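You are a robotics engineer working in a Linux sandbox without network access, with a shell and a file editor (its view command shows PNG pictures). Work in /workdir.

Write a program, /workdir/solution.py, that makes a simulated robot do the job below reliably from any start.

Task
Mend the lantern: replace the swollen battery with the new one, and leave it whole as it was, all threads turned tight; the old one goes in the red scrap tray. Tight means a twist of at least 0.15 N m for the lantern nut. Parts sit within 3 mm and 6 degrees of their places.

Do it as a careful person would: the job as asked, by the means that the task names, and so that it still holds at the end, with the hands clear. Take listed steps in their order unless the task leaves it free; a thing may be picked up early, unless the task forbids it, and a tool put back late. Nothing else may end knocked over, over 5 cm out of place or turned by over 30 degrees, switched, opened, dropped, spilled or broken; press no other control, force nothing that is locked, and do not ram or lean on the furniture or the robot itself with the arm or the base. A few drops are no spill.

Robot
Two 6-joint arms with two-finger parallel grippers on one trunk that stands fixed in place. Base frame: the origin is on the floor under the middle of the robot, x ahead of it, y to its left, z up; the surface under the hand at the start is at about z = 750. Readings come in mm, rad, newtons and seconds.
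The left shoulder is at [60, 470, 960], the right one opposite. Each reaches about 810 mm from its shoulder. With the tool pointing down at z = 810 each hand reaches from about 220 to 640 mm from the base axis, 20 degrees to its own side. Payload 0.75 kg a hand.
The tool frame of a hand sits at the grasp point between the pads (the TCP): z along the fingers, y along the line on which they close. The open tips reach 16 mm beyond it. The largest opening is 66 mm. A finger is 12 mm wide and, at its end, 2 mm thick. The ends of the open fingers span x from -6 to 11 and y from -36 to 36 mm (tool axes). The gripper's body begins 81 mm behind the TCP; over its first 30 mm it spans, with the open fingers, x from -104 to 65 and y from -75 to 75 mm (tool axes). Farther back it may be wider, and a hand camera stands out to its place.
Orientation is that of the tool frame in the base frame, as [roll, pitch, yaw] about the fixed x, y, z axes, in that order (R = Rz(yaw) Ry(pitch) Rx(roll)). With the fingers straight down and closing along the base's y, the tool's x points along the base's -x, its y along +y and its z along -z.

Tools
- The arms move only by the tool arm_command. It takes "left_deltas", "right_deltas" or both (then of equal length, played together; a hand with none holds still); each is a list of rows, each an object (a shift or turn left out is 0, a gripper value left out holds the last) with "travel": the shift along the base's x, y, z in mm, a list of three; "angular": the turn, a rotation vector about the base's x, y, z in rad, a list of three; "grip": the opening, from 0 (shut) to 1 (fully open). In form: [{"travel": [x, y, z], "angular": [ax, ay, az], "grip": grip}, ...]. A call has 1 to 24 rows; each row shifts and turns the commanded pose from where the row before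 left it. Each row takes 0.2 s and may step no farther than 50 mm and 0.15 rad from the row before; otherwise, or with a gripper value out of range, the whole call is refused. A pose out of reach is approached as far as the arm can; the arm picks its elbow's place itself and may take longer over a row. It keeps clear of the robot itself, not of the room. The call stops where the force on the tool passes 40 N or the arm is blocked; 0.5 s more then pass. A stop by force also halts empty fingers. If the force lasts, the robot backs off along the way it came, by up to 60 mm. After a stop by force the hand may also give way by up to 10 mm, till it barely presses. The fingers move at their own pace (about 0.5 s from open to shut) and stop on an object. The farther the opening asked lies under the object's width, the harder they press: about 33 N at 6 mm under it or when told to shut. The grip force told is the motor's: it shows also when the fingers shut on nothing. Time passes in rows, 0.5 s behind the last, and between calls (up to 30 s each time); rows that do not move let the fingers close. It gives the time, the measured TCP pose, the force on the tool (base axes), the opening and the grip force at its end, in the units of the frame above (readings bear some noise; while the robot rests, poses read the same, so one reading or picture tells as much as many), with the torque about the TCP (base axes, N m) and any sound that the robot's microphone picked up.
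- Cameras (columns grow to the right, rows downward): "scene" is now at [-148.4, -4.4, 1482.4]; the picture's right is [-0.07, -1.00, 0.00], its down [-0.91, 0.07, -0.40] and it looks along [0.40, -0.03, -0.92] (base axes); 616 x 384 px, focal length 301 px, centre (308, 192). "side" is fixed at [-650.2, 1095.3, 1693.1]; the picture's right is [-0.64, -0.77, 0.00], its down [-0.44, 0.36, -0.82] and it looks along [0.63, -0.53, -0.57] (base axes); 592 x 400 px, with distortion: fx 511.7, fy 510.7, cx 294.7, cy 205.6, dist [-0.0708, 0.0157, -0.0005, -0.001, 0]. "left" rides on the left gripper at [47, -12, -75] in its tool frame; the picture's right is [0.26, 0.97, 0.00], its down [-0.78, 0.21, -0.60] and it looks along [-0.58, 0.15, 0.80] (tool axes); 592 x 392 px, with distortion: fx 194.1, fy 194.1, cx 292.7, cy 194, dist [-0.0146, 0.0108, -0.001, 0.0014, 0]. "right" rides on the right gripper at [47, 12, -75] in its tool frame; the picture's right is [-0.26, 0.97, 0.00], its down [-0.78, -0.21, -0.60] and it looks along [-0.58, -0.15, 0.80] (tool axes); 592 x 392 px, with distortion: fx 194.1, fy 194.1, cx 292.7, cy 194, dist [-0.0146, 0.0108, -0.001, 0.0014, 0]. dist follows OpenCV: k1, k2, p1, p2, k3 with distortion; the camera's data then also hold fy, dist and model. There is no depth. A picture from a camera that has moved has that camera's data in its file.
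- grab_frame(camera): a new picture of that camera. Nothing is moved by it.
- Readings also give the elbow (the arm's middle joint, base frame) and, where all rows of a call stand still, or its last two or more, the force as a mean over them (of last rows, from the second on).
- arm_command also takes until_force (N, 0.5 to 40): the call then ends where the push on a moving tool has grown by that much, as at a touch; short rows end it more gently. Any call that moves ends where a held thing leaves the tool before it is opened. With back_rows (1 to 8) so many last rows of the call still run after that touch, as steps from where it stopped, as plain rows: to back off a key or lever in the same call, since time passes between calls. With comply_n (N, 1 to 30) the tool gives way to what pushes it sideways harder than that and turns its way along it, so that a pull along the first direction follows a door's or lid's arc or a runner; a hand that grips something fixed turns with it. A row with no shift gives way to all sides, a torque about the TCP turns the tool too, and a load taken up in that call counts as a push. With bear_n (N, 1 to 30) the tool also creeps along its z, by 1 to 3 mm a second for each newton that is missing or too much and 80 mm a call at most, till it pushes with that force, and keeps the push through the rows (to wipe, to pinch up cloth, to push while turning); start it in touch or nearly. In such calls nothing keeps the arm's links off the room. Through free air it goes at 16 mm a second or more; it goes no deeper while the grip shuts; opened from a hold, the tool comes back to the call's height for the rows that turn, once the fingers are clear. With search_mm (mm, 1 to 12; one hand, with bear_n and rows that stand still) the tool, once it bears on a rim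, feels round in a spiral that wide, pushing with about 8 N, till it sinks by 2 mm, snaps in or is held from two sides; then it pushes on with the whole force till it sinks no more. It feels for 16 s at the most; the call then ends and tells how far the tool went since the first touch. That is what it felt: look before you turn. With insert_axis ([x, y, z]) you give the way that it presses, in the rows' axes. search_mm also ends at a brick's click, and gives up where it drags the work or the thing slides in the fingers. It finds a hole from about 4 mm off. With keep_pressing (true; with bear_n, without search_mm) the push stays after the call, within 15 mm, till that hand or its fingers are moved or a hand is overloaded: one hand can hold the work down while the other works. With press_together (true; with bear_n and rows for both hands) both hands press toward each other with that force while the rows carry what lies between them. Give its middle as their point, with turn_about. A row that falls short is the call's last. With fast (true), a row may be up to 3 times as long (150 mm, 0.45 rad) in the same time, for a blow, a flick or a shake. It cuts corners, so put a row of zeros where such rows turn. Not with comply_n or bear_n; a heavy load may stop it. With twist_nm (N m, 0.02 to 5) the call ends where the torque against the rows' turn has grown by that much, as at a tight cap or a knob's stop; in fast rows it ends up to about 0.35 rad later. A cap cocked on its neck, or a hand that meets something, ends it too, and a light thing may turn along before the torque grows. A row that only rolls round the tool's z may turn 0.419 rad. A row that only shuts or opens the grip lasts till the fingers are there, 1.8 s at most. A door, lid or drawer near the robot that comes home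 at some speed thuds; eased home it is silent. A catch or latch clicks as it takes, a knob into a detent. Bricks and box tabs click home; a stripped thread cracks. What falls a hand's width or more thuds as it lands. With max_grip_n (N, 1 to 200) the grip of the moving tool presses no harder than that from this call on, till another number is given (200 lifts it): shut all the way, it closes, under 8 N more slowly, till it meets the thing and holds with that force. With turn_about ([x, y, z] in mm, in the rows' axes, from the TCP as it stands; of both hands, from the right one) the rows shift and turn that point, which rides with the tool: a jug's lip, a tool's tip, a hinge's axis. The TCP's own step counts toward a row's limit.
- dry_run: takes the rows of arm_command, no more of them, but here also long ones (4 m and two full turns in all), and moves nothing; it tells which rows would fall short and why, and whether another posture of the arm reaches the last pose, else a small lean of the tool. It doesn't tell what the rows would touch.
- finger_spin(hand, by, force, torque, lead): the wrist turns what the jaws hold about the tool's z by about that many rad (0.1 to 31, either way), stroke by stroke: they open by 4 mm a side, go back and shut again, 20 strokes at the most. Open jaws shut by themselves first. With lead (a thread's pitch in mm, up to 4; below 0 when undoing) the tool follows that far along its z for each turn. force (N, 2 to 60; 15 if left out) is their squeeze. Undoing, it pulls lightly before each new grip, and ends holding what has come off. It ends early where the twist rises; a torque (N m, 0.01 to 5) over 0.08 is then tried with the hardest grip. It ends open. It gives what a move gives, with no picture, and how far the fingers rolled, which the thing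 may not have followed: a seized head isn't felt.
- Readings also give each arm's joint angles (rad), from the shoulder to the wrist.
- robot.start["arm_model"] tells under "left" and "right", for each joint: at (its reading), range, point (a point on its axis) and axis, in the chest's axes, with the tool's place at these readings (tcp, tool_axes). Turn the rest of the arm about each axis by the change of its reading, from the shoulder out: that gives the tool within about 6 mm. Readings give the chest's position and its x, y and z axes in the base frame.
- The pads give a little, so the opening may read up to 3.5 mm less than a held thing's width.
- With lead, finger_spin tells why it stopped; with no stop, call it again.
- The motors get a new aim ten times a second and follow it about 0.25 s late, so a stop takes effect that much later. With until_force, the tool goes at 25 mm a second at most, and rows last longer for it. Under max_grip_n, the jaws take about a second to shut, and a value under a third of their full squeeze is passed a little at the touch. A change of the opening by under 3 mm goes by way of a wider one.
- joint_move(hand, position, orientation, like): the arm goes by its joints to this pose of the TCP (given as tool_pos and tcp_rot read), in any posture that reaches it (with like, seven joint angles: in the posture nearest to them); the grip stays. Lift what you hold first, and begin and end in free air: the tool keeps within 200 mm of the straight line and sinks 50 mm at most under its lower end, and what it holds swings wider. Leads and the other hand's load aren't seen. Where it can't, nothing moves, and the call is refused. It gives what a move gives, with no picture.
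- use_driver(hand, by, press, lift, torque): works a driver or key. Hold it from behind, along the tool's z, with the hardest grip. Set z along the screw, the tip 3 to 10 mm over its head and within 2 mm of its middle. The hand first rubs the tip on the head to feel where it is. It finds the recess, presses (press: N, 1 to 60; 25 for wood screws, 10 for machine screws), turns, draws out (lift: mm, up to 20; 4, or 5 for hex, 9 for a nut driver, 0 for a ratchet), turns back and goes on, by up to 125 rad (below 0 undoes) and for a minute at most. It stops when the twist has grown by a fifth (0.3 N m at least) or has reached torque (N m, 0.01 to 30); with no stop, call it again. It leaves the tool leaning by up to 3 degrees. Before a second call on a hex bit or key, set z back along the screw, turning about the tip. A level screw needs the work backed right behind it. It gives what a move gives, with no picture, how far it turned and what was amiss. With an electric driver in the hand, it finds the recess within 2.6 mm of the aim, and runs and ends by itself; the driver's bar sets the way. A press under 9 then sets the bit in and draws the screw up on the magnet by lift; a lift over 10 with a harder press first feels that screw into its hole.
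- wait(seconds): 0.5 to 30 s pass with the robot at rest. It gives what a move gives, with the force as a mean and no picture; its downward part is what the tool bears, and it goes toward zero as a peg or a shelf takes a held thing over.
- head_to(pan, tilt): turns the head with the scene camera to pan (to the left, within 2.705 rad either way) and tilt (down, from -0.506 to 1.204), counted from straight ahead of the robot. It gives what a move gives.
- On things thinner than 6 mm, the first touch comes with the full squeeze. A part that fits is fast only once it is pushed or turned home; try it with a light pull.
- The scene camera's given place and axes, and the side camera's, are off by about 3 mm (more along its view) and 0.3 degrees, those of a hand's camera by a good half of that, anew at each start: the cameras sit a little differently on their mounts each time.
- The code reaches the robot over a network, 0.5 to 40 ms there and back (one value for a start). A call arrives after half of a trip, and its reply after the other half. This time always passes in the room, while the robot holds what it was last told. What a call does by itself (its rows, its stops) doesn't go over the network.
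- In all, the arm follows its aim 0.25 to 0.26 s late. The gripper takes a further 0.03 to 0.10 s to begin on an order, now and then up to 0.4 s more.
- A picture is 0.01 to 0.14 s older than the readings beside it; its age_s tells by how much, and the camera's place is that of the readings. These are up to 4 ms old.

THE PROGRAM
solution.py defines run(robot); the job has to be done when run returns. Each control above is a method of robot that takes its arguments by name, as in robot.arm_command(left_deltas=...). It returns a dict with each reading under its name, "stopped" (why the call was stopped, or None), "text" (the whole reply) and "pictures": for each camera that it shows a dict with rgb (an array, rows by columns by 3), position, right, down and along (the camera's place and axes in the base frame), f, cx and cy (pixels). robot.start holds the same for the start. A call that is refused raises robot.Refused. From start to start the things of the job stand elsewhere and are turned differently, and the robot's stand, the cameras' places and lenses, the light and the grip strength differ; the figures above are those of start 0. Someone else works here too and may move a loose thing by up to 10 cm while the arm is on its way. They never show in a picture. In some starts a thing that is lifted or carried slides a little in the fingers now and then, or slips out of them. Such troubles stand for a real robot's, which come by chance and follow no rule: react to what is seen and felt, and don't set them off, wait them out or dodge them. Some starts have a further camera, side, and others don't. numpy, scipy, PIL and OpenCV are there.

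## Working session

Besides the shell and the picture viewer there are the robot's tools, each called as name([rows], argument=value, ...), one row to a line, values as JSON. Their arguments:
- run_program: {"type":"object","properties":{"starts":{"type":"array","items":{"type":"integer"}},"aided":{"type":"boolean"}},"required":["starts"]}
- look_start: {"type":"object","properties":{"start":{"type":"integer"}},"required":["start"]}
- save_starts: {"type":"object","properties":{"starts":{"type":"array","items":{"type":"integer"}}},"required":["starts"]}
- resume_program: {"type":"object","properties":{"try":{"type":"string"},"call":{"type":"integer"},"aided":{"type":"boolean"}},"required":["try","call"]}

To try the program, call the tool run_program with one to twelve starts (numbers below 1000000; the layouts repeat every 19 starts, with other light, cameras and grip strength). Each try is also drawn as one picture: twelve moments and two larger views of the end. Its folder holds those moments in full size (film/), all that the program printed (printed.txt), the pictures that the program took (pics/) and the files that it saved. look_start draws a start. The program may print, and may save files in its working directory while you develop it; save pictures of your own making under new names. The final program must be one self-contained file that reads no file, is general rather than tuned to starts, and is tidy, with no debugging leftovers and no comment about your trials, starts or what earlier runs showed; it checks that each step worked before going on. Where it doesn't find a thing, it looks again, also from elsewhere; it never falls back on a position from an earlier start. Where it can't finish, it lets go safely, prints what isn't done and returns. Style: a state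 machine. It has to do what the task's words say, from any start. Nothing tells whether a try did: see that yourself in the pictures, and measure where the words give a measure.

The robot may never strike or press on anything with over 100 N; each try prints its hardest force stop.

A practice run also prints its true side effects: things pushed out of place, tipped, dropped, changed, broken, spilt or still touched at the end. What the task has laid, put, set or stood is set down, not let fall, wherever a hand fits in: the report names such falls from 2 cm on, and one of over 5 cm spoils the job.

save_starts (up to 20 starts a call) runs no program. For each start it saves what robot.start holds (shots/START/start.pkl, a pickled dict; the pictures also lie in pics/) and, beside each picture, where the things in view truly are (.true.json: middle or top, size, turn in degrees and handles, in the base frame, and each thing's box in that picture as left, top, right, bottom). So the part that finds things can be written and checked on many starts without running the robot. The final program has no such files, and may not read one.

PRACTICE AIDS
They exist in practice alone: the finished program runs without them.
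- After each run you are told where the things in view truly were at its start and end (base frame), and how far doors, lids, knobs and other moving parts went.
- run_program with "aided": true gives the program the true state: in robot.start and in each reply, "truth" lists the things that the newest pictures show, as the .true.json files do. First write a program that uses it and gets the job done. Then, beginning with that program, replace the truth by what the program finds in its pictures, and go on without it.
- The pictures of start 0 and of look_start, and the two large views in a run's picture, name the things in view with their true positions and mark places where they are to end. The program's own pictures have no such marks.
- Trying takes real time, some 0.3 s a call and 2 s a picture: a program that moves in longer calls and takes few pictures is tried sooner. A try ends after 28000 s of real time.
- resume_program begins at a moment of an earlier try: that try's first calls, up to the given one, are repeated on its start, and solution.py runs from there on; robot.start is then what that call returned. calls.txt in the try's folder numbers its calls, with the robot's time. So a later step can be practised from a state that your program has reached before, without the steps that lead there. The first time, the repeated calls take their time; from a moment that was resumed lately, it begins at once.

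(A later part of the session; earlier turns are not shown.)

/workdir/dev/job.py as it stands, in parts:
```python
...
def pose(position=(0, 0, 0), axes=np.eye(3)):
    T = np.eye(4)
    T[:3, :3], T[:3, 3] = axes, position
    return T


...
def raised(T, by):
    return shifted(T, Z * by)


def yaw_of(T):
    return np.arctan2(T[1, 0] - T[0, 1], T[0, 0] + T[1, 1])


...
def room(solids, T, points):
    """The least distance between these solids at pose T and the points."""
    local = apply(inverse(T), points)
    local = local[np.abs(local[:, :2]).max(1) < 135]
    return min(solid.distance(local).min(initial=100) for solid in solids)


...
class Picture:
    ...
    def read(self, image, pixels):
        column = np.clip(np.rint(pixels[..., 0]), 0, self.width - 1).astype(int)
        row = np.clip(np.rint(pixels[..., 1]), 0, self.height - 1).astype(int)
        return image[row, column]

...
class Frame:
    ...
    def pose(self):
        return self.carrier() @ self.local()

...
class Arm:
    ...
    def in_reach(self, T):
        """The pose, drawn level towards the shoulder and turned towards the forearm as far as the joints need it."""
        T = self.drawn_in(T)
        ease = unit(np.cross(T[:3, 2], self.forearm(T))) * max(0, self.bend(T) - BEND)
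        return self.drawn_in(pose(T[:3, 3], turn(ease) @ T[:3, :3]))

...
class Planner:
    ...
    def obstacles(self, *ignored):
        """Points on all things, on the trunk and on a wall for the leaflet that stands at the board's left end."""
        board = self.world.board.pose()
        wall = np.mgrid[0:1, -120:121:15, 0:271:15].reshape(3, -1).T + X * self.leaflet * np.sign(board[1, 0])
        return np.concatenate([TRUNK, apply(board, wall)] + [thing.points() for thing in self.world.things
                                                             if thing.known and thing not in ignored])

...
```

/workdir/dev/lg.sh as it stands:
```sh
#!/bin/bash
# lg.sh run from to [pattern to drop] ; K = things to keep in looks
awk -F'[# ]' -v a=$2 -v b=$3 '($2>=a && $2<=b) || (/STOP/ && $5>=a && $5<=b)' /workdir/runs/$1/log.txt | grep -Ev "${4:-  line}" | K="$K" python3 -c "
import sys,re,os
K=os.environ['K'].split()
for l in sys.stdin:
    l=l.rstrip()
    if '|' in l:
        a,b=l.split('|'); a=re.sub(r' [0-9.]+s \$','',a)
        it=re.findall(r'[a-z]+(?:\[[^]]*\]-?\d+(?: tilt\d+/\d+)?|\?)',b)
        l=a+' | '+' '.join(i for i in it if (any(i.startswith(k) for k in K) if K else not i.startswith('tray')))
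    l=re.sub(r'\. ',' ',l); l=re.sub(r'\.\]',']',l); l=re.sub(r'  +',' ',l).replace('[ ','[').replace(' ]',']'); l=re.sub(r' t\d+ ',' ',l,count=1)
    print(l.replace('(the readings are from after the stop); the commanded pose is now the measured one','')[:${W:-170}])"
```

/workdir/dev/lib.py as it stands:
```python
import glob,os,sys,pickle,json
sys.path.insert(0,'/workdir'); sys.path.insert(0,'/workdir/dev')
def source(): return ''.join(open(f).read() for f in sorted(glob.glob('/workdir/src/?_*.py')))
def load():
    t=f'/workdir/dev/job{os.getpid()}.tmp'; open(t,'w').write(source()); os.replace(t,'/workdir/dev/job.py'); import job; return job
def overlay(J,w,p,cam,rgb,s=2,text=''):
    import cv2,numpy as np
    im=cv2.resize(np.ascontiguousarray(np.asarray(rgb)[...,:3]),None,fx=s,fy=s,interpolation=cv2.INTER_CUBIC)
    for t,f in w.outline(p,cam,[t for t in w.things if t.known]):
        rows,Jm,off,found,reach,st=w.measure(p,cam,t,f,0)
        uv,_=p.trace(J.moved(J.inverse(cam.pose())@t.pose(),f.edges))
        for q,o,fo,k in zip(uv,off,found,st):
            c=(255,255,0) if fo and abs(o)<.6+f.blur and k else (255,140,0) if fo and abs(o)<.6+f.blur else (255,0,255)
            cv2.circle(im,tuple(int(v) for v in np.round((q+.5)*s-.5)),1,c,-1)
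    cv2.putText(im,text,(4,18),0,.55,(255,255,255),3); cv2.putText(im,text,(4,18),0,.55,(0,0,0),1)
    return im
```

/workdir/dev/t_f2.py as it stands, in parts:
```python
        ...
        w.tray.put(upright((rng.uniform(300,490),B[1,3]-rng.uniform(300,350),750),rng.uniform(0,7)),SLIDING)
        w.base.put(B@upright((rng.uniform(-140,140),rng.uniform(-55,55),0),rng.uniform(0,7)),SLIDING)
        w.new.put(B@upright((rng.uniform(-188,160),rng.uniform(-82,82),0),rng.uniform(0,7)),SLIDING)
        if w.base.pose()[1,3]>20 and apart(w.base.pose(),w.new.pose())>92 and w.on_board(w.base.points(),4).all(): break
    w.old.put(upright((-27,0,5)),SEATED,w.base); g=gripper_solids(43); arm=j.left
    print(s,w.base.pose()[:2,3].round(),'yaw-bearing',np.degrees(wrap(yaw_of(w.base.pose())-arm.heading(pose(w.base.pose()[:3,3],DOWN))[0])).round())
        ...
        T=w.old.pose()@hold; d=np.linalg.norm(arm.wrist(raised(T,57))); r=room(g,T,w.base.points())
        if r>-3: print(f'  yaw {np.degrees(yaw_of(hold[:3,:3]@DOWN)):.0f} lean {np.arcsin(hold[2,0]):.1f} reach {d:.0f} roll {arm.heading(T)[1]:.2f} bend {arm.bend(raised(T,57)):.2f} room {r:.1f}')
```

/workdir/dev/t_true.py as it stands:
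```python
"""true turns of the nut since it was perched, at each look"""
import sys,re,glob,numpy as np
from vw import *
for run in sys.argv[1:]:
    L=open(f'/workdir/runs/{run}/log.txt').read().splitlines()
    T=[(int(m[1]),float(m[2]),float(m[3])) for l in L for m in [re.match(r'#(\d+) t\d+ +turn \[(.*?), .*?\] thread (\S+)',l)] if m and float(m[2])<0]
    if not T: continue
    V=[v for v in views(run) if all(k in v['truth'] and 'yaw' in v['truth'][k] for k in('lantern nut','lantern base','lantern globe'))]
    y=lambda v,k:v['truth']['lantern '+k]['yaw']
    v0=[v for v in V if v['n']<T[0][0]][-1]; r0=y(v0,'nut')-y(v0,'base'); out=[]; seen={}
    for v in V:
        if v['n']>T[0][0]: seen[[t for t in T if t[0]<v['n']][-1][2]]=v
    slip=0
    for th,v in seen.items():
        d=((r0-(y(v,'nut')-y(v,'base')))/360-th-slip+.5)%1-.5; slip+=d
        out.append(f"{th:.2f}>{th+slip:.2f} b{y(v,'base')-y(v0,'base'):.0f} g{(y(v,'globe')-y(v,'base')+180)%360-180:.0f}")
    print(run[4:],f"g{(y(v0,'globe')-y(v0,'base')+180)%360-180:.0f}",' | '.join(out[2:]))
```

run_program(starts=[223,242,212,218,213,215,221,209], aided=true)

```text
start 223: the program ran to its end; ended at 851 s after 653 calls; force stops 0; side effects: none; picture: runs/033_start223/film.png
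truly, at the start (base frame, mm): lantern base middle [457.0, 59.0, 830.0], turned -99.0 degrees; new battery middle [462.0, -61.0, 788.0], turned 97.0 degrees; lantern deck middle [458.0, 59.0, 845.0], turned -99.0 degrees; lantern globe middle [458.0, 59.0, 864.0], turned -99.0 degrees; lantern nut middle [458.0, 59.0, 906.0], turned -99.0 degrees; red scrap tray inside top [448.0, -250.0, 754.0], turned -106.0 degrees; red scrap tray middle [448.0, -250.0, 765.0], turned -106.0 degrees; blue repair board middle [463.0, 55.0, 754.0], turned -93.0 degrees; tweezers middle [629.0, -78.0, 755.0], turned 76.0 degrees; tweezer leaf middle [631.0, -91.0, 754.0], turned to -0.0 degrees (shut 0.0, open 4.0)
truly, at the end (base frame, mm): lantern base middle [450.0, 68.0, 830.0], turned -98.0 degrees; new battery middle [455.0, 93.0, 793.0], turned -99.0 degrees; lantern deck middle [451.0, 67.0, 845.0], turned -98.0 degrees; lantern globe middle [450.0, 67.0, 864.0], turned -97.0 degrees; lantern nut middle [451.0, 68.0, 906.0], turned 119.0 degrees; swollen battery middle [452.0, -247.0, 786.0], turned 29.0 degrees; red scrap tray inside top [448.0, -249.0, 754.0], turned -106.0 degrees; lantern leaflet middle [456.0, 505.0, 883.0], turned -93.0 degrees; red scrap tray middle [448.0, -249.0, 765.0], turned -106.0 degrees
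truly, parts that move: tweezer leaf turns from 0 (shut) to 4 (open) degrees: -0 at the start, -0 to -0 on the way, -0 at the end
The nut is on by 6.3 turns and tight with 0.25 N m.
The lantern is mended.

start 242: the program ran to its end; ended at 928 s after 704 calls; force stops 0; side effects: none; picture: runs/033_start242/film.png
truly, at the start (base frame, mm): lantern base middle [457.0, 59.0, 830.0], turned -99.0 degrees; new battery middle [462.0, -61.0, 788.0], turned 97.0 degrees; lantern deck middle [458.0, 59.0, 845.0], turned -99.0 degrees; lantern globe middle [458.0, 59.0, 864.0], turned -99.0 degrees; lantern nut middle [458.0, 59.0, 906.0], turned -99.0 degrees; red scrap tray inside top [448.0, -250.0, 754.0], turned -106.0 degrees; red scrap tray middle [448.0, -250.0, 765.0], turned -106.0 degrees; blue repair board middle [463.0, 55.0, 754.0], turned -93.0 degrees; tweezers middle [629.0, -78.0, 755.0], turned 76.0 degrees; tweezer leaf middle [631.0, -91.0, 754.0], turned to -0.0 degrees (shut 0.0, open 4.0); lantern leaflet middle [456.0, 505.0, 883.0], turned -93.0 degrees; driver chip middle [633.0, 30.0, 751.0], turned -50.0 degrees; red probe lead middle [655.0, 12.0, 753.0]
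truly, at the end (base frame, mm): lantern base middle [448.0, 60.0, 830.0], turned -99.0 degrees; new battery middle [453.0, 86.0, 793.0], turned -99.0 degrees; lantern deck middle [449.0, 60.0, 845.0], turned -99.0 degrees; lantern globe middle [448.0, 61.0, 864.0], turned -99.0 degrees; lantern nut middle [449.0, 60.0, 906.0], turned 104.0 degrees; swollen battery middle [451.0, -249.0, 786.0], turned 29.0 degrees; red scrap tray inside top [448.0, -249.0, 754.0], turned -106.0 degrees; lantern leaflet middle [456.0, 505.0, 883.0], turned -93.0 degrees; red scrap tray middle [448.0, -249.0, 765.0], turned -106.0 degrees
truly, parts that move: tweezer leaf turns from 0 (shut) to 4 (open) degrees: -0 at the start, -0 to -0 on the way, -0 at the end; pump release button slides from 0 (shut) to 3 (open) mm: -0 at the start, -0 to -0 on the way, -0 at the end
The nut is on by 6.3 turns and tight with 0.30 N m.
The lantern is mended.

start 212: the program ran to its end; ended at 911 s after 679 calls; force stops 0; side effects: none; picture: runs/033_start212/film.png
truly, at the start (base frame, mm): lantern base middle [495.0, 166.0, 830.0], turned -85.0 degrees; new battery middle [512.0, 54.0, 788.0], turned -35.0 degrees; lantern deck middle [496.0, 166.0, 845.0], turned -85.0 degrees; lantern globe middle [496.0, 166.0, 864.0], turned -85.0 degrees; lantern nut middle [496.0, 166.0, 906.0], turned -85.0 degrees; red scrap tray inside top [464.0, -284.0, 754.0], turned -66.0 degrees; blue repair board middle [452.0, 48.0, 754.0], turned -90.0 degrees; red scrap tray middle [464.0, -284.0, 765.0], turned -66.0 degrees; tweezers middle [629.0, -78.0, 755.0], turned 76.0 degrees; tweezer leaf middle [631.0, -91.0, 754.0], turned to -0.0 degrees (shut 0.0, open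 4.0); driver chip middle [633.0, 30.0, 751.0], turned -50.0 degrees; red probe lead middle [655.0, 12.0, 753.0]; lantern leaflet middle [449.0, 533.0, 883.0], turned -89.0 degrees
truly, at the end (base frame, mm): lantern base middle [489.0, 168.0, 830.0], turned -95.0 degrees; new battery middle [493.0, 194.0, 793.0], turned -95.0 degrees; lantern deck middle [490.0, 169.0, 845.0], turned -95.0 degrees; lantern globe middle [489.0, 168.0, 864.0], turned -95.0 degrees; lantern nut middle [490.0, 168.0, 906.0], turned 152.0 degrees; swollen battery middle [467.0, -284.0, 786.0], turned 24.0 degrees; red scrap tray inside top [464.0, -284.0, 754.0], turned -66.0 degrees; lantern leaflet middle [449.0, 533.0, 883.0], turned -89.0 degrees; red scrap tray middle [464.0, -284.0, 765.0], turned -66.0 degrees
truly, parts that move: tweezer leaf turns from 0 (shut) to 4 (open) degrees: -0 at the start, -0 to -0 on the way, -0 at the end; iron strip switch turns from -12 (shut) to 12 (open) degrees: -12 at the start, -12 to -12 on the way, -12 at the end; pump release button slides from 0 (shut) to 3 (open) mm: -0 at the start, -0 to -0 on the way, -0 at the end
scrap_old_battery: the left arm did not get there: out of reach
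scrap_old_battery: the swollen battery has left the fingers
The nut is on by 6.3 turns and tight with 0.29 N m.
The lantern is mended.

start 218: the program ran to its end; ended at 787 s after 580 calls; force stops 0; side effects: none; picture: runs/033_start218/film.png
truly, at the start (base frame, mm): lantern base middle [402.0, 46.0, 830.0], turned -56.0 degrees; new battery middle [368.0, -116.0, 788.0], turned 0.0 degrees; lantern deck middle [403.0, 46.0, 845.0], turned -56.0 degrees; lantern globe middle [403.0, 46.0, 864.0], turned -56.0 degrees; lantern nut middle [403.0, 46.0, 906.0], turned -56.0 degrees; red scrap tray inside top [443.0, -321.0, 754.0], turned -74.0 degrees; blue repair board middle [425.0, 4.0, 754.0], turned -90.0 degrees; red scrap tray middle [443.0, -321.0, 765.0], turned -74.0 degrees; tweezers middle [579.0, -128.0, 755.0], turned 76.0 degrees; tweezer leaf middle [581.0, -141.0, 754.0], turned to -0.0 degrees (shut 0.0, open 4.0); driver chip middle [583.0, -20.0, 751.0], turned -50.0 degrees; red probe lead middle [605.0, -38.0, 753.0]; red test probe middle [644.0, -54.0, 755.0], turned 97.0 degrees
truly, at the end (base frame, mm): lantern base middle [399.0, 51.0, 830.0], turned -59.0 degrees; new battery middle [387.0, 74.0, 793.0], turned -60.0 degrees; lantern deck middle [400.0, 51.0, 845.0], turned -59.0 degrees; lantern globe middle [400.0, 52.0, 864.0], turned -59.0 degrees; lantern nut middle [400.0, 51.0, 906.0], turned 85.0 degrees; swollen battery middle [447.0, -321.0, 786.0], turned -164.0 degrees; red scrap tray inside top [443.0, -321.0, 754.0], turned -74.0 degrees; lantern leaflet middle [428.0, 474.0, 883.0], turned -88.0 degrees; red scrap tray middle [443.0, -321.0, 765.0], turned -74.0 degrees; black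 crocodile clip middle [573.0, 411.0, 754.0], turned 176.0 degrees; green hook clip middle [589.0, 455.0, 753.0], turned 99.0 degrees
truly, parts that move: tweezer leaf turns from 0 (shut) to 4 (open) degrees: -0 at the start, -0 to -0 on the way, -0 at the end; iron strip switch turns from -12 (shut) to 12 (open) degrees: -12 at the start, -12 to -12 on the way, -12 at the end; pump release button slides from 0 (shut) to 3 (open) mm: -0 at the start, -0 to -0 on the way, -0 at the end
The nut is on by 6.3 turns and tight with 0.25 N m.
The lantern is mended.

start 213: the program ran to its end; ended at 782 s after 563 calls; force stops 0; side effects: none; picture: runs/033_start213/film.png
truly, at the start (base frame, mm): lantern base middle [330.0, 59.0, 830.0], turned -65.0 degrees; new battery middle [335.0, -122.0, 788.0], turned 83.0 degrees; lantern deck middle [331.0, 60.0, 845.0], turned -65.0 degrees; lantern globe middle [331.0, 60.0, 864.0], turned -65.0 degrees; lantern nut middle [331.0, 60.0, 906.0], turned -65.0 degrees; red scrap tray inside top [370.0, -286.0, 754.0], turned -109.0 degrees; red scrap tray middle [370.0, -286.0, 765.0], turned -109.0 degrees; tweezers middle [529.0, -78.0, 755.0], turned 76.0 degrees; tweezer leaf middle [531.0, -91.0, 754.0], turned to -0.0 degrees (shut 0.0, open 4.0); blue repair board middle [360.0, 34.0, 754.0], turned -88.0 degrees; empty bulb housing middle [600.0, -322.0, 769.0], turned 71.0 degrees; desoldering pump middle [656.0, -225.0, 763.0], turned -173.0 degrees; red probe lead middle [555.0, 12.0, 753.0]; red test probe middle [594.0, -4.0, 755.0], turned 97.0 degrees; bridge rectifier middle [662.0, -90.0, 752.0], turned -98.0 degrees; thread seal tape spool middle [661.0, -30.0, 763.0],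 turned -90.0 degrees
truly, at the end (base frame, mm): lantern base middle [328.0, 63.0, 830.0], turned -70.0 degrees; new battery middle [320.0, 88.0, 793.0], turned -70.0 degrees; lantern deck middle [329.0, 62.0, 845.0], turned -70.0 degrees; lantern globe middle [329.0, 62.0, 864.0], turned -70.0 degrees; lantern nut middle [329.0, 63.0, 906.0], turned 132.0 degrees; swollen battery middle [374.0, -284.0, 786.0], turned -132.0 degrees; red scrap tray inside top [370.0, -286.0, 754.0], turned -109.0 degrees; lantern leaflet middle [370.0, 550.0, 883.0], turned -92.0 degrees; red scrap tray middle [370.0, -286.0, 765.0], turned -109.0 degrees; iron strip switch middle [536.0, -575.0, 781.0], turned to -12.0 degrees (shut -12.0, open 12.0); short stand iron plug middle [537.0, -630.0, 801.0], turned 90.0 degrees
truly, parts that move: tweezer leaf turns from 0 (shut) to 4 (open) degrees: -0 at the start, -0 to -0 on the way, -0 at the end; iron strip switch turns from -12 (shut) to 12 (open) degrees: -12 at the start, -12 to -12 on the way, -12 at the end
The nut is on by 6.3 turns and tight with 0.28 N m.
The lantern is mended.

start 215: the program ran to its end; ended at 820 s after 571 calls; force stops 0; side effects: none; picture: runs/033_start215/film.png
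truly, at the start (base frame, mm): lantern base middle [335.0, 29.0, 830.0], turned -81.0 degrees; new battery middle [458.0, 102.0, 788.0], turned -54.0 degrees; lantern deck middle [336.0, 30.0, 845.0], turned -81.0 degrees; lantern globe middle [336.0, 30.0, 864.0], turned -81.0 degrees; lantern nut middle [336.0, 30.0, 906.0], turned -81.0 degrees; red scrap tray inside top [442.0, -274.0, 754.0], turned -91.0 degrees; blue repair board middle [380.0, 50.0, 754.0], turned -90.0 degrees; red scrap tray middle [442.0, -274.0, 765.0], turned -91.0 degrees; tweezers middle [529.0, -78.0, 755.0], turned 76.0 degrees; tweezer leaf middle [531.0, -91.0, 754.0], turned to -0.0 degrees (shut 0.0, open 4.0); driver chip middle [533.0, 30.0, 751.0], turned -50.0 degrees; red probe lead middle [555.0, 12.0, 753.0]
truly, at the end (base frame, mm): lantern base middle [330.0, 34.0, 830.0], turned -89.0 degrees; new battery middle [332.0, 61.0, 793.0], turned -89.0 degrees; lantern deck middle [331.0, 35.0, 845.0], turned -89.0 degrees; lantern globe middle [331.0, 34.0, 864.0], turned -90.0 degrees; lantern nut middle [331.0, 34.0, 906.0], turned 112.0 degrees; swollen battery middle [448.0, -273.0, 786.0], turned 22.0 degrees; red scrap tray inside top [443.0, -274.0, 754.0], turned -91.0 degrees; lantern leaflet middle [359.0, 506.0, 883.0], turned -89.0 degrees; red scrap tray middle [443.0, -274.0, 765.0], turned -91.0 degrees; black crocodile clip middle [523.0, 461.0, 754.0], turned 176.0 degrees; iron strip switch middle [536.0, -575.0, 781.0], turned to -12.0 degrees (shut -12.0, open 12.0); short stand iron plug middle [537.0, -630.0, 801.0], turned 90.0 degrees; green hook clip middle [539.0, 505.0, 753.0], turned 99.0 degrees; yellow hook clip middle [551.0, 507.0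, 753.0], turned 96.0 degrees; red hook clip middle [565.0, 496.0, 753.0], turned 103.0 degrees; bulb diffuser middle [545.0, 612.0, 768.0], turned -90.0 degrees
truly, parts that move: tweezer leaf turns from 0 (shut) to 4 (open) degrees: -0 at the start, -0 to -0 on the way, -0 at the end; iron strip switch turns from -12 (shut) to 12 (open) degrees: -12 at the start, -12 to -12 on the way, -12 at the end; pump release button slides from 0 (shut) to 3 (open) mm: -0 at the start, -0 to -0 on the way, -0 at the end
scrap_old_battery: the left arm did not get there: stopped in row 10 (left hand): the held thing left the tool; the commanded pose is now the measured one
The nut is on by 6.4 turns and tight with 0.26 N m.
The lantern is mended.

start 221: the program ran to its end; ended at 720 s after 526 calls; force stops 0; side effects: none; picture: runs/033_start221/film.png
truly, at the start (base frame, mm): lantern base middle [487.0, 114.0, 830.0], turned -81.0 degrees; new battery middle [524.0, 262.0, 788.0], turned -149.0 degrees; lantern deck middle [488.0, 114.0, 845.0], turned -81.0 degrees; lantern globe middle [488.0, 114.0, 864.0], turned -81.0 degrees; lantern nut middle [488.0, 114.0, 906.0], turned -81.0 degrees; red scrap tray inside top [522.0, -200.0, 754.0], turned -84.0 degrees; blue repair board middle [480.0, 147.0, 754.0], turned -92.0 degrees; red scrap tray middle [522.0, -200.0, 765.0], turned -84.0 degrees; lantern leaflet middle [473.0, 593.0, 883.0], turned -91.0 degrees
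truly, at the end (base frame, mm): lantern base middle [480.0, 120.0, 830.0], turned -89.0 degrees; new battery middle [480.0, 145.0, 793.0], turned -89.0 degrees; lantern deck middle [481.0, 119.0, 845.0], turned -89.0 degrees; lantern globe middle [482.0, 120.0, 864.0], turned -88.0 degrees; lantern nut middle [481.0, 120.0, 906.0], turned 147.0 degrees; swollen battery middle [525.0, -198.0, 786.0], turned -152.0 degrees; red scrap tray inside top [522.0, -200.0, 754.0], turned -84.0 degrees; lantern leaflet middle [473.0, 593.0, 883.0], turned -91.0 degrees
truly, parts that move: tweezer leaf turns from 0 (shut) to 4 (open) degrees: -0 at the start, -0 to -0 on the way, -0 at the end; pump release button slides from 0 (shut) to 3 (open) mm: -0 at the start, -0 to -0 on the way, -0 at the end; iron strip switch turns from -12 (shut) to 12 (open) degrees: -12 at the start, -12 to -12 on the way, -12 at the end
The nut is on by 6.3 turns and tight with 0.31 N m.
The lantern is mended.

start 209: the program ran to its end; ended at 677 s after 493 calls; force stops 0; side effects: none; picture: runs/033_start209/film.png
truly, at the start (base frame, mm): lantern base middle [274.0, 182.0, 830.0], turned -94.0 degrees; new battery middle [277.0, 13.0, 788.0], turned -97.0 degrees; lantern deck middle [275.0, 182.0, 845.0], turned -94.0 degrees; lantern globe middle [275.0, 182.0, 864.0], turned -94.0 degrees; lantern nut middle [275.0, 182.0, 906.0], turned -94.0 degrees; red scrap tray inside top [334.0, -127.0, 754.0], turned -68.0 degrees; red scrap tray middle [334.0, -127.0, 765.0], turned -68.0 degrees; blue repair board middle [319.0, 194.0, 754.0], turned -90.0 degrees; tweezers middle [479.0, 72.0, 755.0], turned 76.0 degrees; tweezer leaf middle [482.0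, 59.0, 754.0], turned to -0.0 degrees (shut 0.0, open 4.0); lantern leaflet middle [327.0, 680.0, 883.0], turned -88.0 degrees; driver chip middle [483.0, 180.0, 751.0], turned -50.0 degrees; red probe lead middle [505.0, 162.0, 753.0]; red test probe middle [544.0, 146.0, 755.0], turned 97.0 degrees; empty bulb housing middle [550.0, -172.0, 769.0], turned 71.0 degrees; black tester clip middle [546.0, 359.0, 755.0], turned -56.0 degrees
truly, at the end (base frame, mm): lantern base middle [266.0, 185.0, 830.0], turned -99.0 degrees; new battery middle [271.0, 211.0, 793.0], turned -99.0 degrees; lantern deck middle [267.0, 185.0, 845.0], turned -99.0 degrees; lantern globe middle [266.0, 186.0, 864.0], turned -99.0 degrees; lantern nut middle [267.0, 185.0, 906.0], turned 106.0 degrees; swollen battery middle [330.0, -114.0, 786.0], turned -45.0 degrees; red scrap tray inside top [335.0, -127.0, 754.0], turned -68.0 degrees; short stand iron plug middle [487.0, -480.0, 801.0], turned 90.0 degrees; spring stand iron plug middle [487.0, -540.0, 801.0], turned 90.0 degrees; lantern leaflet middle [327.0, 680.0, 883.0], turned -88.0 degrees; iron strip switch middle [486.0, -425.0, 781.0], turned to -12.0 degrees (shut -12.0, open 12.0); blue repair board middle [319.0, 194.0, 754.0], turned -90.0 degrees; black crocodile clip middle [473.0, 611.0, 754.0], turned 176.0 degrees; black tester clip middle [546.0, 359.0, 755.0], turned -56.0 degrees; red tester clip middle [534.0, 302.0, 755.0], turned -98.0 degrees; green hook clip lead middle [571.0, 500.0, 752.0]
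truly, parts that move: tweezer leaf turns from 0 (shut) to 4 (open) degrees: -0 at the start, -0 to -0 on the way, -0 at the end; iron strip switch turns from -12 (shut) to 12 (open) degrees: -12 at the start, -12 to -12 on the way, -12 at the end
remove_deck: the left arm did not get there: stopped in row 16 (left hand): the held thing left the tool; the commanded pose is now the measured one
The nut is on by 6.3 turns and tight with 0.29 N m.
The lantern is mended.
```

```bash
cd /workdir/dev; export OMP_NUM_THREADS=1; python t_tight.py 033; python t_true.py $(cd ../runs; ls -d 033_*) | sed -E 's/^(start[0-9]+ g-?[0-9]+).*\| (.*\|.*\|.*\|.*)$/\1 ... \2/'; grep -h "SOUND\|SHIFTED" ../runs/033_*/log.txt | cut -c1-170; cat /tmp/f1.txt | cut -c1-210; pgrep -f t_fuzz
```

```text
033_start209 y0 86 idle 0.01 5.98:-1 6.02:11 6.06:11 6.10:23 6.14:33 |y85 6.18:6 6.21:35 6.25:36 |y84 6.29:32 6.33:24m3
033_start212 y0 -85 idle 0.04 |y-90 5.99:4 6.03:4 6.07:10 6.11:20 6.15:32 |y-90 6.18:40 6.22:18m4 |y-93 6.26:34 6.30:16m4
033_start213 y0 -66 idle 0.06 |y-68 5.99:4 6.03:6 6.07:14 6.11:20 6.15:31 |y-68 6.18:32 6.22:23m3 |y-69 6.26:40 6.30:19m4
033_start215 y0 -81 idle 0.05 |y-86 5.99:-1 6.03:9 6.07:11 6.11:22 6.15:4 6.19:27 6.22:32 |y-88 6.26:15 6.30:34 |y-88 6.34:24m3 6.38:22g25m3
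033_start218 y0 -56 idle 0.04 |y-55 5.99:4 6.03:12 6.07:18 6.11:26 |y-56 6.15:16 6.18:36 |y-56 6.22:31m2 6.26:30m4
033_start221 y0 -82 idle 0.04 |y-83 5.99:2 6.03:8 6.06:12 6.10:22 6.14:29 |y-83 6.18:35 6.22:20m5 |y-87 6.25:33 6.29:33m3
033_start223 y0 82 idle 0.05 |y78 5.99:2 6.03:5 6.07:11 6.11:20 6.15:28 |y76 6.19:44 |y76 6.22:33 6.26:20m3
033_start242 y0 82 idle 0.08 |y81 5.99:-1 6.03:2 6.07:13 6.11:13 6.15:20 6.19:27 |y80 6.23:21 6.27:32 |y80 6.30:2 6.34:32
start209 g0 ... 5.90>5.90 b-1 g0 | 6.14>6.10 b-2 g0 | 6.25>6.13 b-3 g0 | 6.33>6.14 b-6 g0
start212 g1 ... 5.90>5.89 b-4 g0 | 6.15>6.11 b-4 g0 | 6.22>6.14 b-7 g0 | 6.30>6.14 b-9 g0
start213 g0 ... 5.90>5.89 b-1 g0 | 6.15>6.11 b-2 g0 | 6.22>6.13 b-3 g0 | 6.30>6.14 b-4 g0
start215 g-1 ... 5.89>5.86 b-4 g0 | 6.22>6.12 b-5 g0 | 6.30>6.13 b-6 g0 | 6.38>6.13 b-6 g-1
start218 g0 ... 5.90>5.90 b0 g0 | 6.11>6.10 b-1 g0 | 6.18>6.13 b-1 g0 | 6.26>6.14 b-4 g0
start221 g1 ... 5.89>5.89 b-1 g0 | 6.14>6.12 b-2 g1 | 6.22>6.14 b-5 g0 | 6.29>6.14 b-7 g1
start223 g0 ... 5.90>5.89 b0 g1 | 6.15>6.11 b-2 g1 | 6.19>6.14 b-2 g0 | 6.26>6.14 b4 g1
start242 g0 ... 5.90>5.89 b-2 g0 | 6.19>6.11 b-3 g0 | 6.27>6.13 b-3 g0 | 6.34>6.13 b-2 g0
   #158 arm_command STOP/SOUND stopped in row 16 (left hand): the held thing left the tool; the commanded pose is now the measured one None
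   #272 arm_command STOP/SOUND stopped in row 1 (right hand): the held thing left the tool; the commanded pose is now the measured one None
   #206 arm_command STOP/SOUND stopped in row 10 (left hand): the held thing left the tool; the commanded pose is now the measured one None
#38 t52   SHIFTED (array([-20,  20,   0]), 0.0) offset [-17.6  21.2   0. ] spare 28.99129947327947
#649 t848   SHIFTED (array([ 17.6, -21.2,  -0. ]), np.float64(0.10919384116174258)) offset [-2.6  1.1  0. ] spare 11.0295110163853
#44 t58   SHIFTED (array([-20,  20,   0]), 0.0) offset [-18.8  21.6   0. ] spare 30.050967663120332
#700 t925   SHIFTED (array([ 18.8, -21.6,  -0. ]), np.float64(0.04131379714352512)) offset [-0.4  0.4  0. ] spare 9.061503494654744
106 base[460.  34.] new[491. -69.] shift[-10  55] nut:l0.0 glo:l-0.4 dec:l0.0 swo:l0.0 swo:r-0.2> new:r-0.2 new:l0.0> dec:l0.0> glo:l-0.4> 24s
112 FAIL 6 no arm can bring the swollen battery to a free spot base[441. 303.] new[529.  98.] nut:l0.0 glo:l0.0 dec:l-0.4 13s
114 FAIL 6 no arm can bring the swollen battery to a free spot base[395. 195.] new[418. -11.] nut:l0.0 glo:l0.0 dec:l-0.4 11s
120 slack1@7 base[423.  20.] new[546.  47.] shift[-5 40] nut:l0.0 glo:l-0.2 dec:l-0.4 swo:l-0.2 swo:r-0.2> new:l-0.4 new:l0.0> dec:l-0.4> glo:l-0.2> 16s
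121 base[436.  46.] new[ 385. -119.] shift[-20  15] nut:l0.0 glo:l-0.2 dec:l-0.4 swo:l-0.2 swo:r-0.2> new:r-0.2 new:l-0.2> dec:l-0.4> glo:l-0.2> 15s
124 base[512. 111.] new[536. -79.] shift[-30  15] nut:l0.0 glo:l-0.4 dec:l-0.4 swo:l-0.2 swo:r-0.2> new:r-0.4 new:l-0.2> dec:l-0.4> glo:l-0.4> 31s
145 base[465.  47.] new[398. 270.] shift[-30  30] nut:l0.0 glo:l-0.2 dec:l-0.4 swo:l-0.2 swo:r-0.2> new:l-0.2> dec:l-0.4> glo:l-0.2> 17s
155 base[485.  44.] new[391. -25.] shift[-45  40] nut:l0.0 glo:l0.0 dec:l-0.4 swo:l-0.2 swo:r-0.2> new:r-0.2 new:l-0.2> dec:l-0.4> glo:l0.0> 27s
159 FAIL 6 no arm can bring the swollen battery to a free spot base[410. 263.] new[517.  50.] nut:l0.0 glo:l0.0 dec:l-0.4 12s
165 base[499.  89.] new[451. 230.] shift[-30  25] nut:l0.0 glo:l-0.2 dec:l-0.4 swo:l-0.2 swo:r-0.2> new:l0.0> dec:l-0.4> glo:l-0.2> 8s
170 base[504.  76.] new[387. 249.] shift[-35  35] nut:l0.0 glo:l-0.2 dec:l-0.4 swo:l-0.2 swo:r-0.2> new:l-0.2> dec:l-0.4> glo:l-0.2> 7s
174 FAIL 6 no arm can bring the swollen battery to a free spot base[420. 307.] new[548. 233.] nut:l0.0 glo:l0.0 dec:l-0.4 17s
185 base[467.  76.] new[432. -43.] shift[-20  15] nut:l0.0 glo:l-0.2 dec:l-0.4 swo:l-0.2 swo:r-0.2> new:r-0.2 new:l-0.2> dec:l-0.4> glo:l-0.2> 39s
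189 slack1@6 slack1@7 base[467. 199.] new[ 400. -102.] nut:l0.0 glo:l0.0 dec:l-0.4 swo:l0.0 swo:r-0.2> new:r-0.2 new:l0.0> dec:l-0.4> glo:l0.0> 14s
190 base[445.  48.] new[440. 174.] shift[-20  20] nut:l0.0 glo:l-0.2 dec:l-0.4 swo:l0.0 swo:r-0.2> new:l-0.2> dec:l-0.4> glo:l-0.2> 12s
196 FAIL 7 no arm can bring the new battery to a free spot base[427.  35.] new[544.   6.] shift[ 0 35] nut:l0.0 glo:l-0.2 dec:l-0.4 swo:l-0.2 swo:r-0.2> 9s
199 base[473.  58.] new[349.  50.] shift[-30  25] nut:l0.0 glo:l-0.2 dec:l-0.4 swo:l-0.2 swo:r-0.2> new:l-0.2> dec:l-0.4> glo:l-0.2> 11s
```

```bash
cd /workdir/dev; n=$(grep -m1 SETBACK ../runs/033_start212/log.txt | sed -E 's/#([0-9]+).*/\1/'); K="base swo" W=150 ./lg.sh 033_start212 $((n-9)) $((n+30)) XXX | head -60; awk -F'[# ]' -v n=$n '$2>=n-2 && $2<=n+1' ../runs/033_start212/raw.txt | cut -c1-420
```

```text
#232 line l [368.4 -8.5 833.6] err [-0.9 1 -3.6] [4 4 -5] F [14.2, -21.3, -2.7]
#233 line l [368.4 -8.5 828.6] err [0.3 -1.1 -1.4] [-5 -4 2] F [-3.8, 6.9, 1.1]
#234 line l [368.4 -8.5 823.6] err [-0.5 0.7 0.1] [0 -0 0] F [-0.1, -2.2, 9.1]
#235 line l [368.4 -8.5 818.6] err [0.9 -1.1 5.2] [-6 -2 2] F [-13.7, 20.2, 5.9]
#235 lower 20.0..-10.0 -> 0.2
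#236 look l [369 -9.5 823.7] y-0.2 t1.0 g33.2 | swo[-3.5 3.8 0.1]0 tilt1/0
#236 seated swollen battery [0.7 -1.3 0.1] 0.1
#238 grip 43 -> 43.2
#239 line l [369.3 -11.2 865.8] err [0.2 -0.4 -0.1] [-2 1 0] F [-2.1, 2.0, -6.7]
#240 look l [368.9 -11.3 865.8] y-0.3 t1.4 g43.2 | swo[-3.5 4.2 -0]0
#240 plan swollen battery ('right', 'lean -0.20', '[459.7 -281.9 754] y24.0 t0.0') 0.1s
#241 SETBACK scrap_old_battery Setback('the left arm did not get there: out of reach')
#241 RECOVER
#243 grip 43.2 -> 43.2
#244 line l [352.1 13.4 1002.3] err [-1.6 1.5 -14.2] [29 17 -3] F [11.1, -15.6, 5.5]
#245 line l [350.5 15 1100] err [-31.4 45.2 -24.8] [43 23 -7] F [-2.4, 5.2, -5.1]
#246 line l [300 430 1100] err [-9.8 0.6 -8.9] [21 -6 -7] F [8.8, -2.6, 5.0]
#249 look head | base[-2.6 4.1 0.5]-0 swo[-3.6 4.3 -0]0
#249 STATE scrap_old_battery
#249 plan swollen battery ('right', 'lean -0.20', '[461.4 -280.6 754] y23.9 t0.0') 0.1s
#250 line r [363.2 -83.9 1101.8] err [-0.5 0.4 -5.4] [-9 3 -4] F [-11.5, -15.1, -9.5]
#251 line r [390.9 -48.6 1026] err [1.6 4.4 -4.1] [6 -2 2] F [3.9, 5.0, 5.0]
#252 look r [390.8 -45.3 1020.6] y0.4 t1.6 g66.0 | base[-2.6 4.1 0.5]-1 swo[-3.6 4.2 -0]0
#253 line r [370.4 -12.8 1020.6] err [-0.3 1 -2.9] [1 4 -2] F [12.7, 20.3, 6.3]
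#254 look r [370 -12.4 1017.9] y0.2 t11.3 g43.2 | base[-2.5 4.1 0.5]-1 swo[-3.5 4.2 -0]0
#255 line r [370.5 -12.8 863] err [-1.7 -2.2 -7.4] [-8 6 4] F [2.1, 2.2, 4.2]
#256 look r [368.4 -14.8 856.1] y0.6 t11.1 g43.2 | swo[-3.5 4.2 -0]0
#257 line r [370.5 -12.8 863] err [-1.4 -1.3 -2.7] [-4 1 -0] F [-0.3, 0.3, -6.0]
#258 line r [370.5 -12.8 863] err [-1.4 -1.2 -3.9] [-5 5 -1] F [-5.0, -10.4, 1.0]
#259 line r [370.5 -12.8 863] err [-0.1 -0.8 -1.3] [-7 -2 6] F [0.2, -1.8, -5.1]
#260 look r [370.4 -13.7 861.7] y0.5 t11.5 g43.2 | swo[-3.5 4.2 -0]0
#261 line r [370.5 -12.8 845] err [-1 -1.6 -4.1] [-13 6 -1] F [0.5, 1.8, 4.1]
#262 line r [370.5 -12.8 839.5] err [-0.7 -0.4 -1.3] [-1 1 -0] F [7.3, 13.1, -2.3]
#263 line r [370.5 -12.8 834] err [0.1 -0.6 -1.8] [-1 3 0] F [-0.8, -2.2, 2.8]
#264 line r [370.5 -12.8 828.5] err [0.4 -2.1 -3.3] [-6 1 -1] F [2.3, 2.7, 4.2]
#265 line r [370.5 -12.8 823] err [0.3 1 -2] [3 4 -2] F [-7.5, -12.2, 1.8]
#265 lower 22.0..0.0 -> -2.0
#266 look r [371.1 -11.5 821.1] y-0.0 t11.3 g43.2 | swo[-3.4 4.2 -0]0
#267 line r [370.6 -12.8 823] err [0.3 -1.6 -1.4] [-8 2 0] F [9.3, 14.2, -3.3]
#268 line r [370.6 -12.8 823] err [-1.2 0 -0.6] [3 5 -2] F [8.4, 15.1, -3.3]
#269 line r [370.6 -12.8 823] err [-0.3 -0.7 -0.5] [-3 1 -1] F [-5.9, -10.4, 1.5]
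#270 grip 0 -> 33.2
#271 line r [370.6 -13.3 842.7] err [1.3 1 2.9] [2 -3 -0] F [3.4, 6.5, -3.8]
#271 SETBACK scrap_old_battery Setback('the swollen battery has left the fingers')
#271 RECOVER
#239 l n7 d[ 0.9 -2.7 60. ] a[-32. -17.   4.] -> [374.4, -12.1, 869.0] j[ 988  934  710   16 1499  848] g43.2 F[-2.1, 2.0, -6.7] T0.01 
#241 l n11 d[-48.6  78.2 222.1] a[19. 13. -4.] -> [358.8, 12.6, 1025.8] j[ 986  902  234   19 1997  852] g43.2 F[3.8, -4.4, -2.2] T-0.05 SHORT time: 346.1
#242 l n1 d[  0.1  -3.1 -15.9] a[25. 14. -8.] -> [357.6, 12.9, 1005.5] j[ 990  878  356   12 1941  848] g43.2 F[10.3, -17.1, 3.6] T0.02 
```

```bash
cd /workdir/dev; export OMP_NUM_THREADS=1; sed -i 's/w.base.put(B@upright((rng.uniform(-140,140),rng.uniform(-55,55),0),rng.uniform(0,7)),SLIDING)/w.base.put(B@upright((rng.uniform(-140,140),rng.uniform(-55,55),0),np.pi+rng.uniform(-1.05,1.05)),SLIDING)/' t_f2.py; python - <<'E'
s=open('t_f2.py').read()
s=s.replace("    w.old.put(","    P.leaflet=rng.uniform(225,280); print('board',B[:2,3].round(),'wall',round(P.leaflet),'yaw',np.degrees(yaw_of(w.base.pose())).round(),'new',w.new.pose()[:2,3].round())\n    for t in (w.nut,w.globe,w.deck): t.known=False\n    w.old.put(")
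s=s.replace("room {r:.1f}')","room {r:.1f} around {min(room(g,arm.in_reach(raised(T,l)),P.obstacles(w.old,w.base)) for l in (0,40,80)):.0f}')").replace("if r>-3:","if r>-.7:")
open('t_f2.py','w').write(s)
E
python t_f2.py 112 114 159 174 189 196
```

```text
board [479. 170.] wall 236 yaw -133.0 new [529.  98.]
112 [441. 303.] yaw-bearing -109.0
  yaw 0 lean 0.0 reach 444 roll -1.97 bend 1.11 room 2.0 around -1
  yaw 0 lean 0.2 reach 429 roll -1.88 bend 1.02 room -0.6 around 10
  yaw 0 lean -0.2 reach 459 roll -2.05 bend 1.22 room 1.2 around -20
  yaw 0 lean -0.4 reach 474 roll -2.12 bend 1.36 room -0.3 around -41
  yaw 180 lean -0.2 reach 429 roll 1.26 bend 1.02 room -0.6 around -5
  yaw 180 lean 0.4 reach 474 roll 1.02 bend 1.36 room 3.0 around -46
board [352.  56.] wall 226 yaw -63.0 new [418. -11.]
114 [395. 195.] yaw-bearing -24.0
  yaw 0 lean 0.0 reach 427 roll -0.44 bend 1.08 room 2.0 around -8
  yaw 0 lean 0.2 reach 461 roll -0.40 bend 1.31 room -0.6 around 3
  yaw 0 lean -0.2 reach 392 roll -0.48 bend 0.84 room 1.2 around -35
  yaw 0 lean -0.4 reach 357 roll -0.54 bend 0.62 room -0.3 around -48
  yaw 180 lean -0.2 reach 461 roll 2.74 bend 1.31 room -0.6 around -20
  yaw 180 lean 0.4 reach 357 roll 2.61 bend 0.62 room 3.0 around -48
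board [453. 122.] wall 234 yaw -132.0 new [517.  50.]
159 [410. 263.] yaw-bearing -101.0
  yaw 0 lean 0.0 reach 432 roll -1.83 bend 1.09 room 2.0 around -2
  yaw 0 lean 0.2 reach 423 roll -1.74 bend 1.04 room -0.6 around 7
  yaw 0 lean -0.2 reach 442 roll -1.92 bend 1.17 room 1.2 around -25
  yaw 0 lean -0.4 reach 453 roll -2.00 bend 1.28 room -0.3 around -46
  yaw 180 lean -0.2 reach 423 roll 1.41 bend 1.04 room -0.6 around -10
  yaw 180 lean 0.4 reach 453 roll 1.14 bend 1.28 room 3.0 around -48
board [472. 178.] wall 228 yaw -45.0 new [548. 233.]
174 [420. 307.] yaw-bearing -21.0
  yaw 0 lean 0.0 reach 391 roll -0.38 bend 1.03 room 2.0 around -0
  yaw 0 lean 0.2 reach 425 roll -0.35 bend 1.25 room -0.6 around 10
  yaw 0 lean -0.2 reach 355 roll -0.43 bend 0.79 room 1.2 around -23
  yaw 0 lean -0.4 reach 319 roll -0.48 bend 0.57 room -0.3 around -45
  yaw 180 lean -0.2 reach 425 roll 2.79 bend 1.25 room -0.6 around -8
  yaw 180 lean 0.4 reach 319 roll 2.66 bend 0.57 room 3.0 around -47
board [436.  73.] wall 228 yaw -45.0 new [ 400. -102.]
189 [467. 199.] yaw-bearing -11.0
  yaw 0 lean 0.0 reach 479 roll -0.20 bend 1.17 room 2.0 around 3
  yaw 0 lean 0.2 reach 516 roll -0.19 bend 1.45 room -0.6 around 10
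  yaw 0 lean -0.2 reach 441 roll -0.22 bend 0.90 room 1.2 around -16
  yaw 0 lean -0.4 reach 402 roll -0.24 bend 0.62 room -0.3 around -36
  yaw 180 lean -0.2 reach 516 roll 2.95 bend 1.45 room -0.6 around -5
  yaw 180 lean 0.4 reach 402 roll 2.90 bend 0.62 room 3.0 around -47
board [465. 155.] wall 265 yaw -137.0 new [544.   6.]
196 [427.  35.] yaw-bearing -87.0
  yaw 0 lean 0.0 reach 582 roll -1.56 bend 1.50 room 2.0 around 36
  yaw 0 lean 0.2 reach 583 roll -1.49 bend 1.52 room -0.6 around 41
  yaw 0 lean -0.2 reach 582 roll -1.63 bend 1.51 room 1.2 around 30
  yaw 0 lean -0.4 reach 583 roll -1.70 bend 1.54 room -0.3 around 25
  yaw 180 lean -0.2 reach 583 roll 1.65 bend 1.52 room -0.6 around 41
  yaw 180 lean 0.4 reach 583 roll 1.45 bend 1.54 room 3.0 around 23
```

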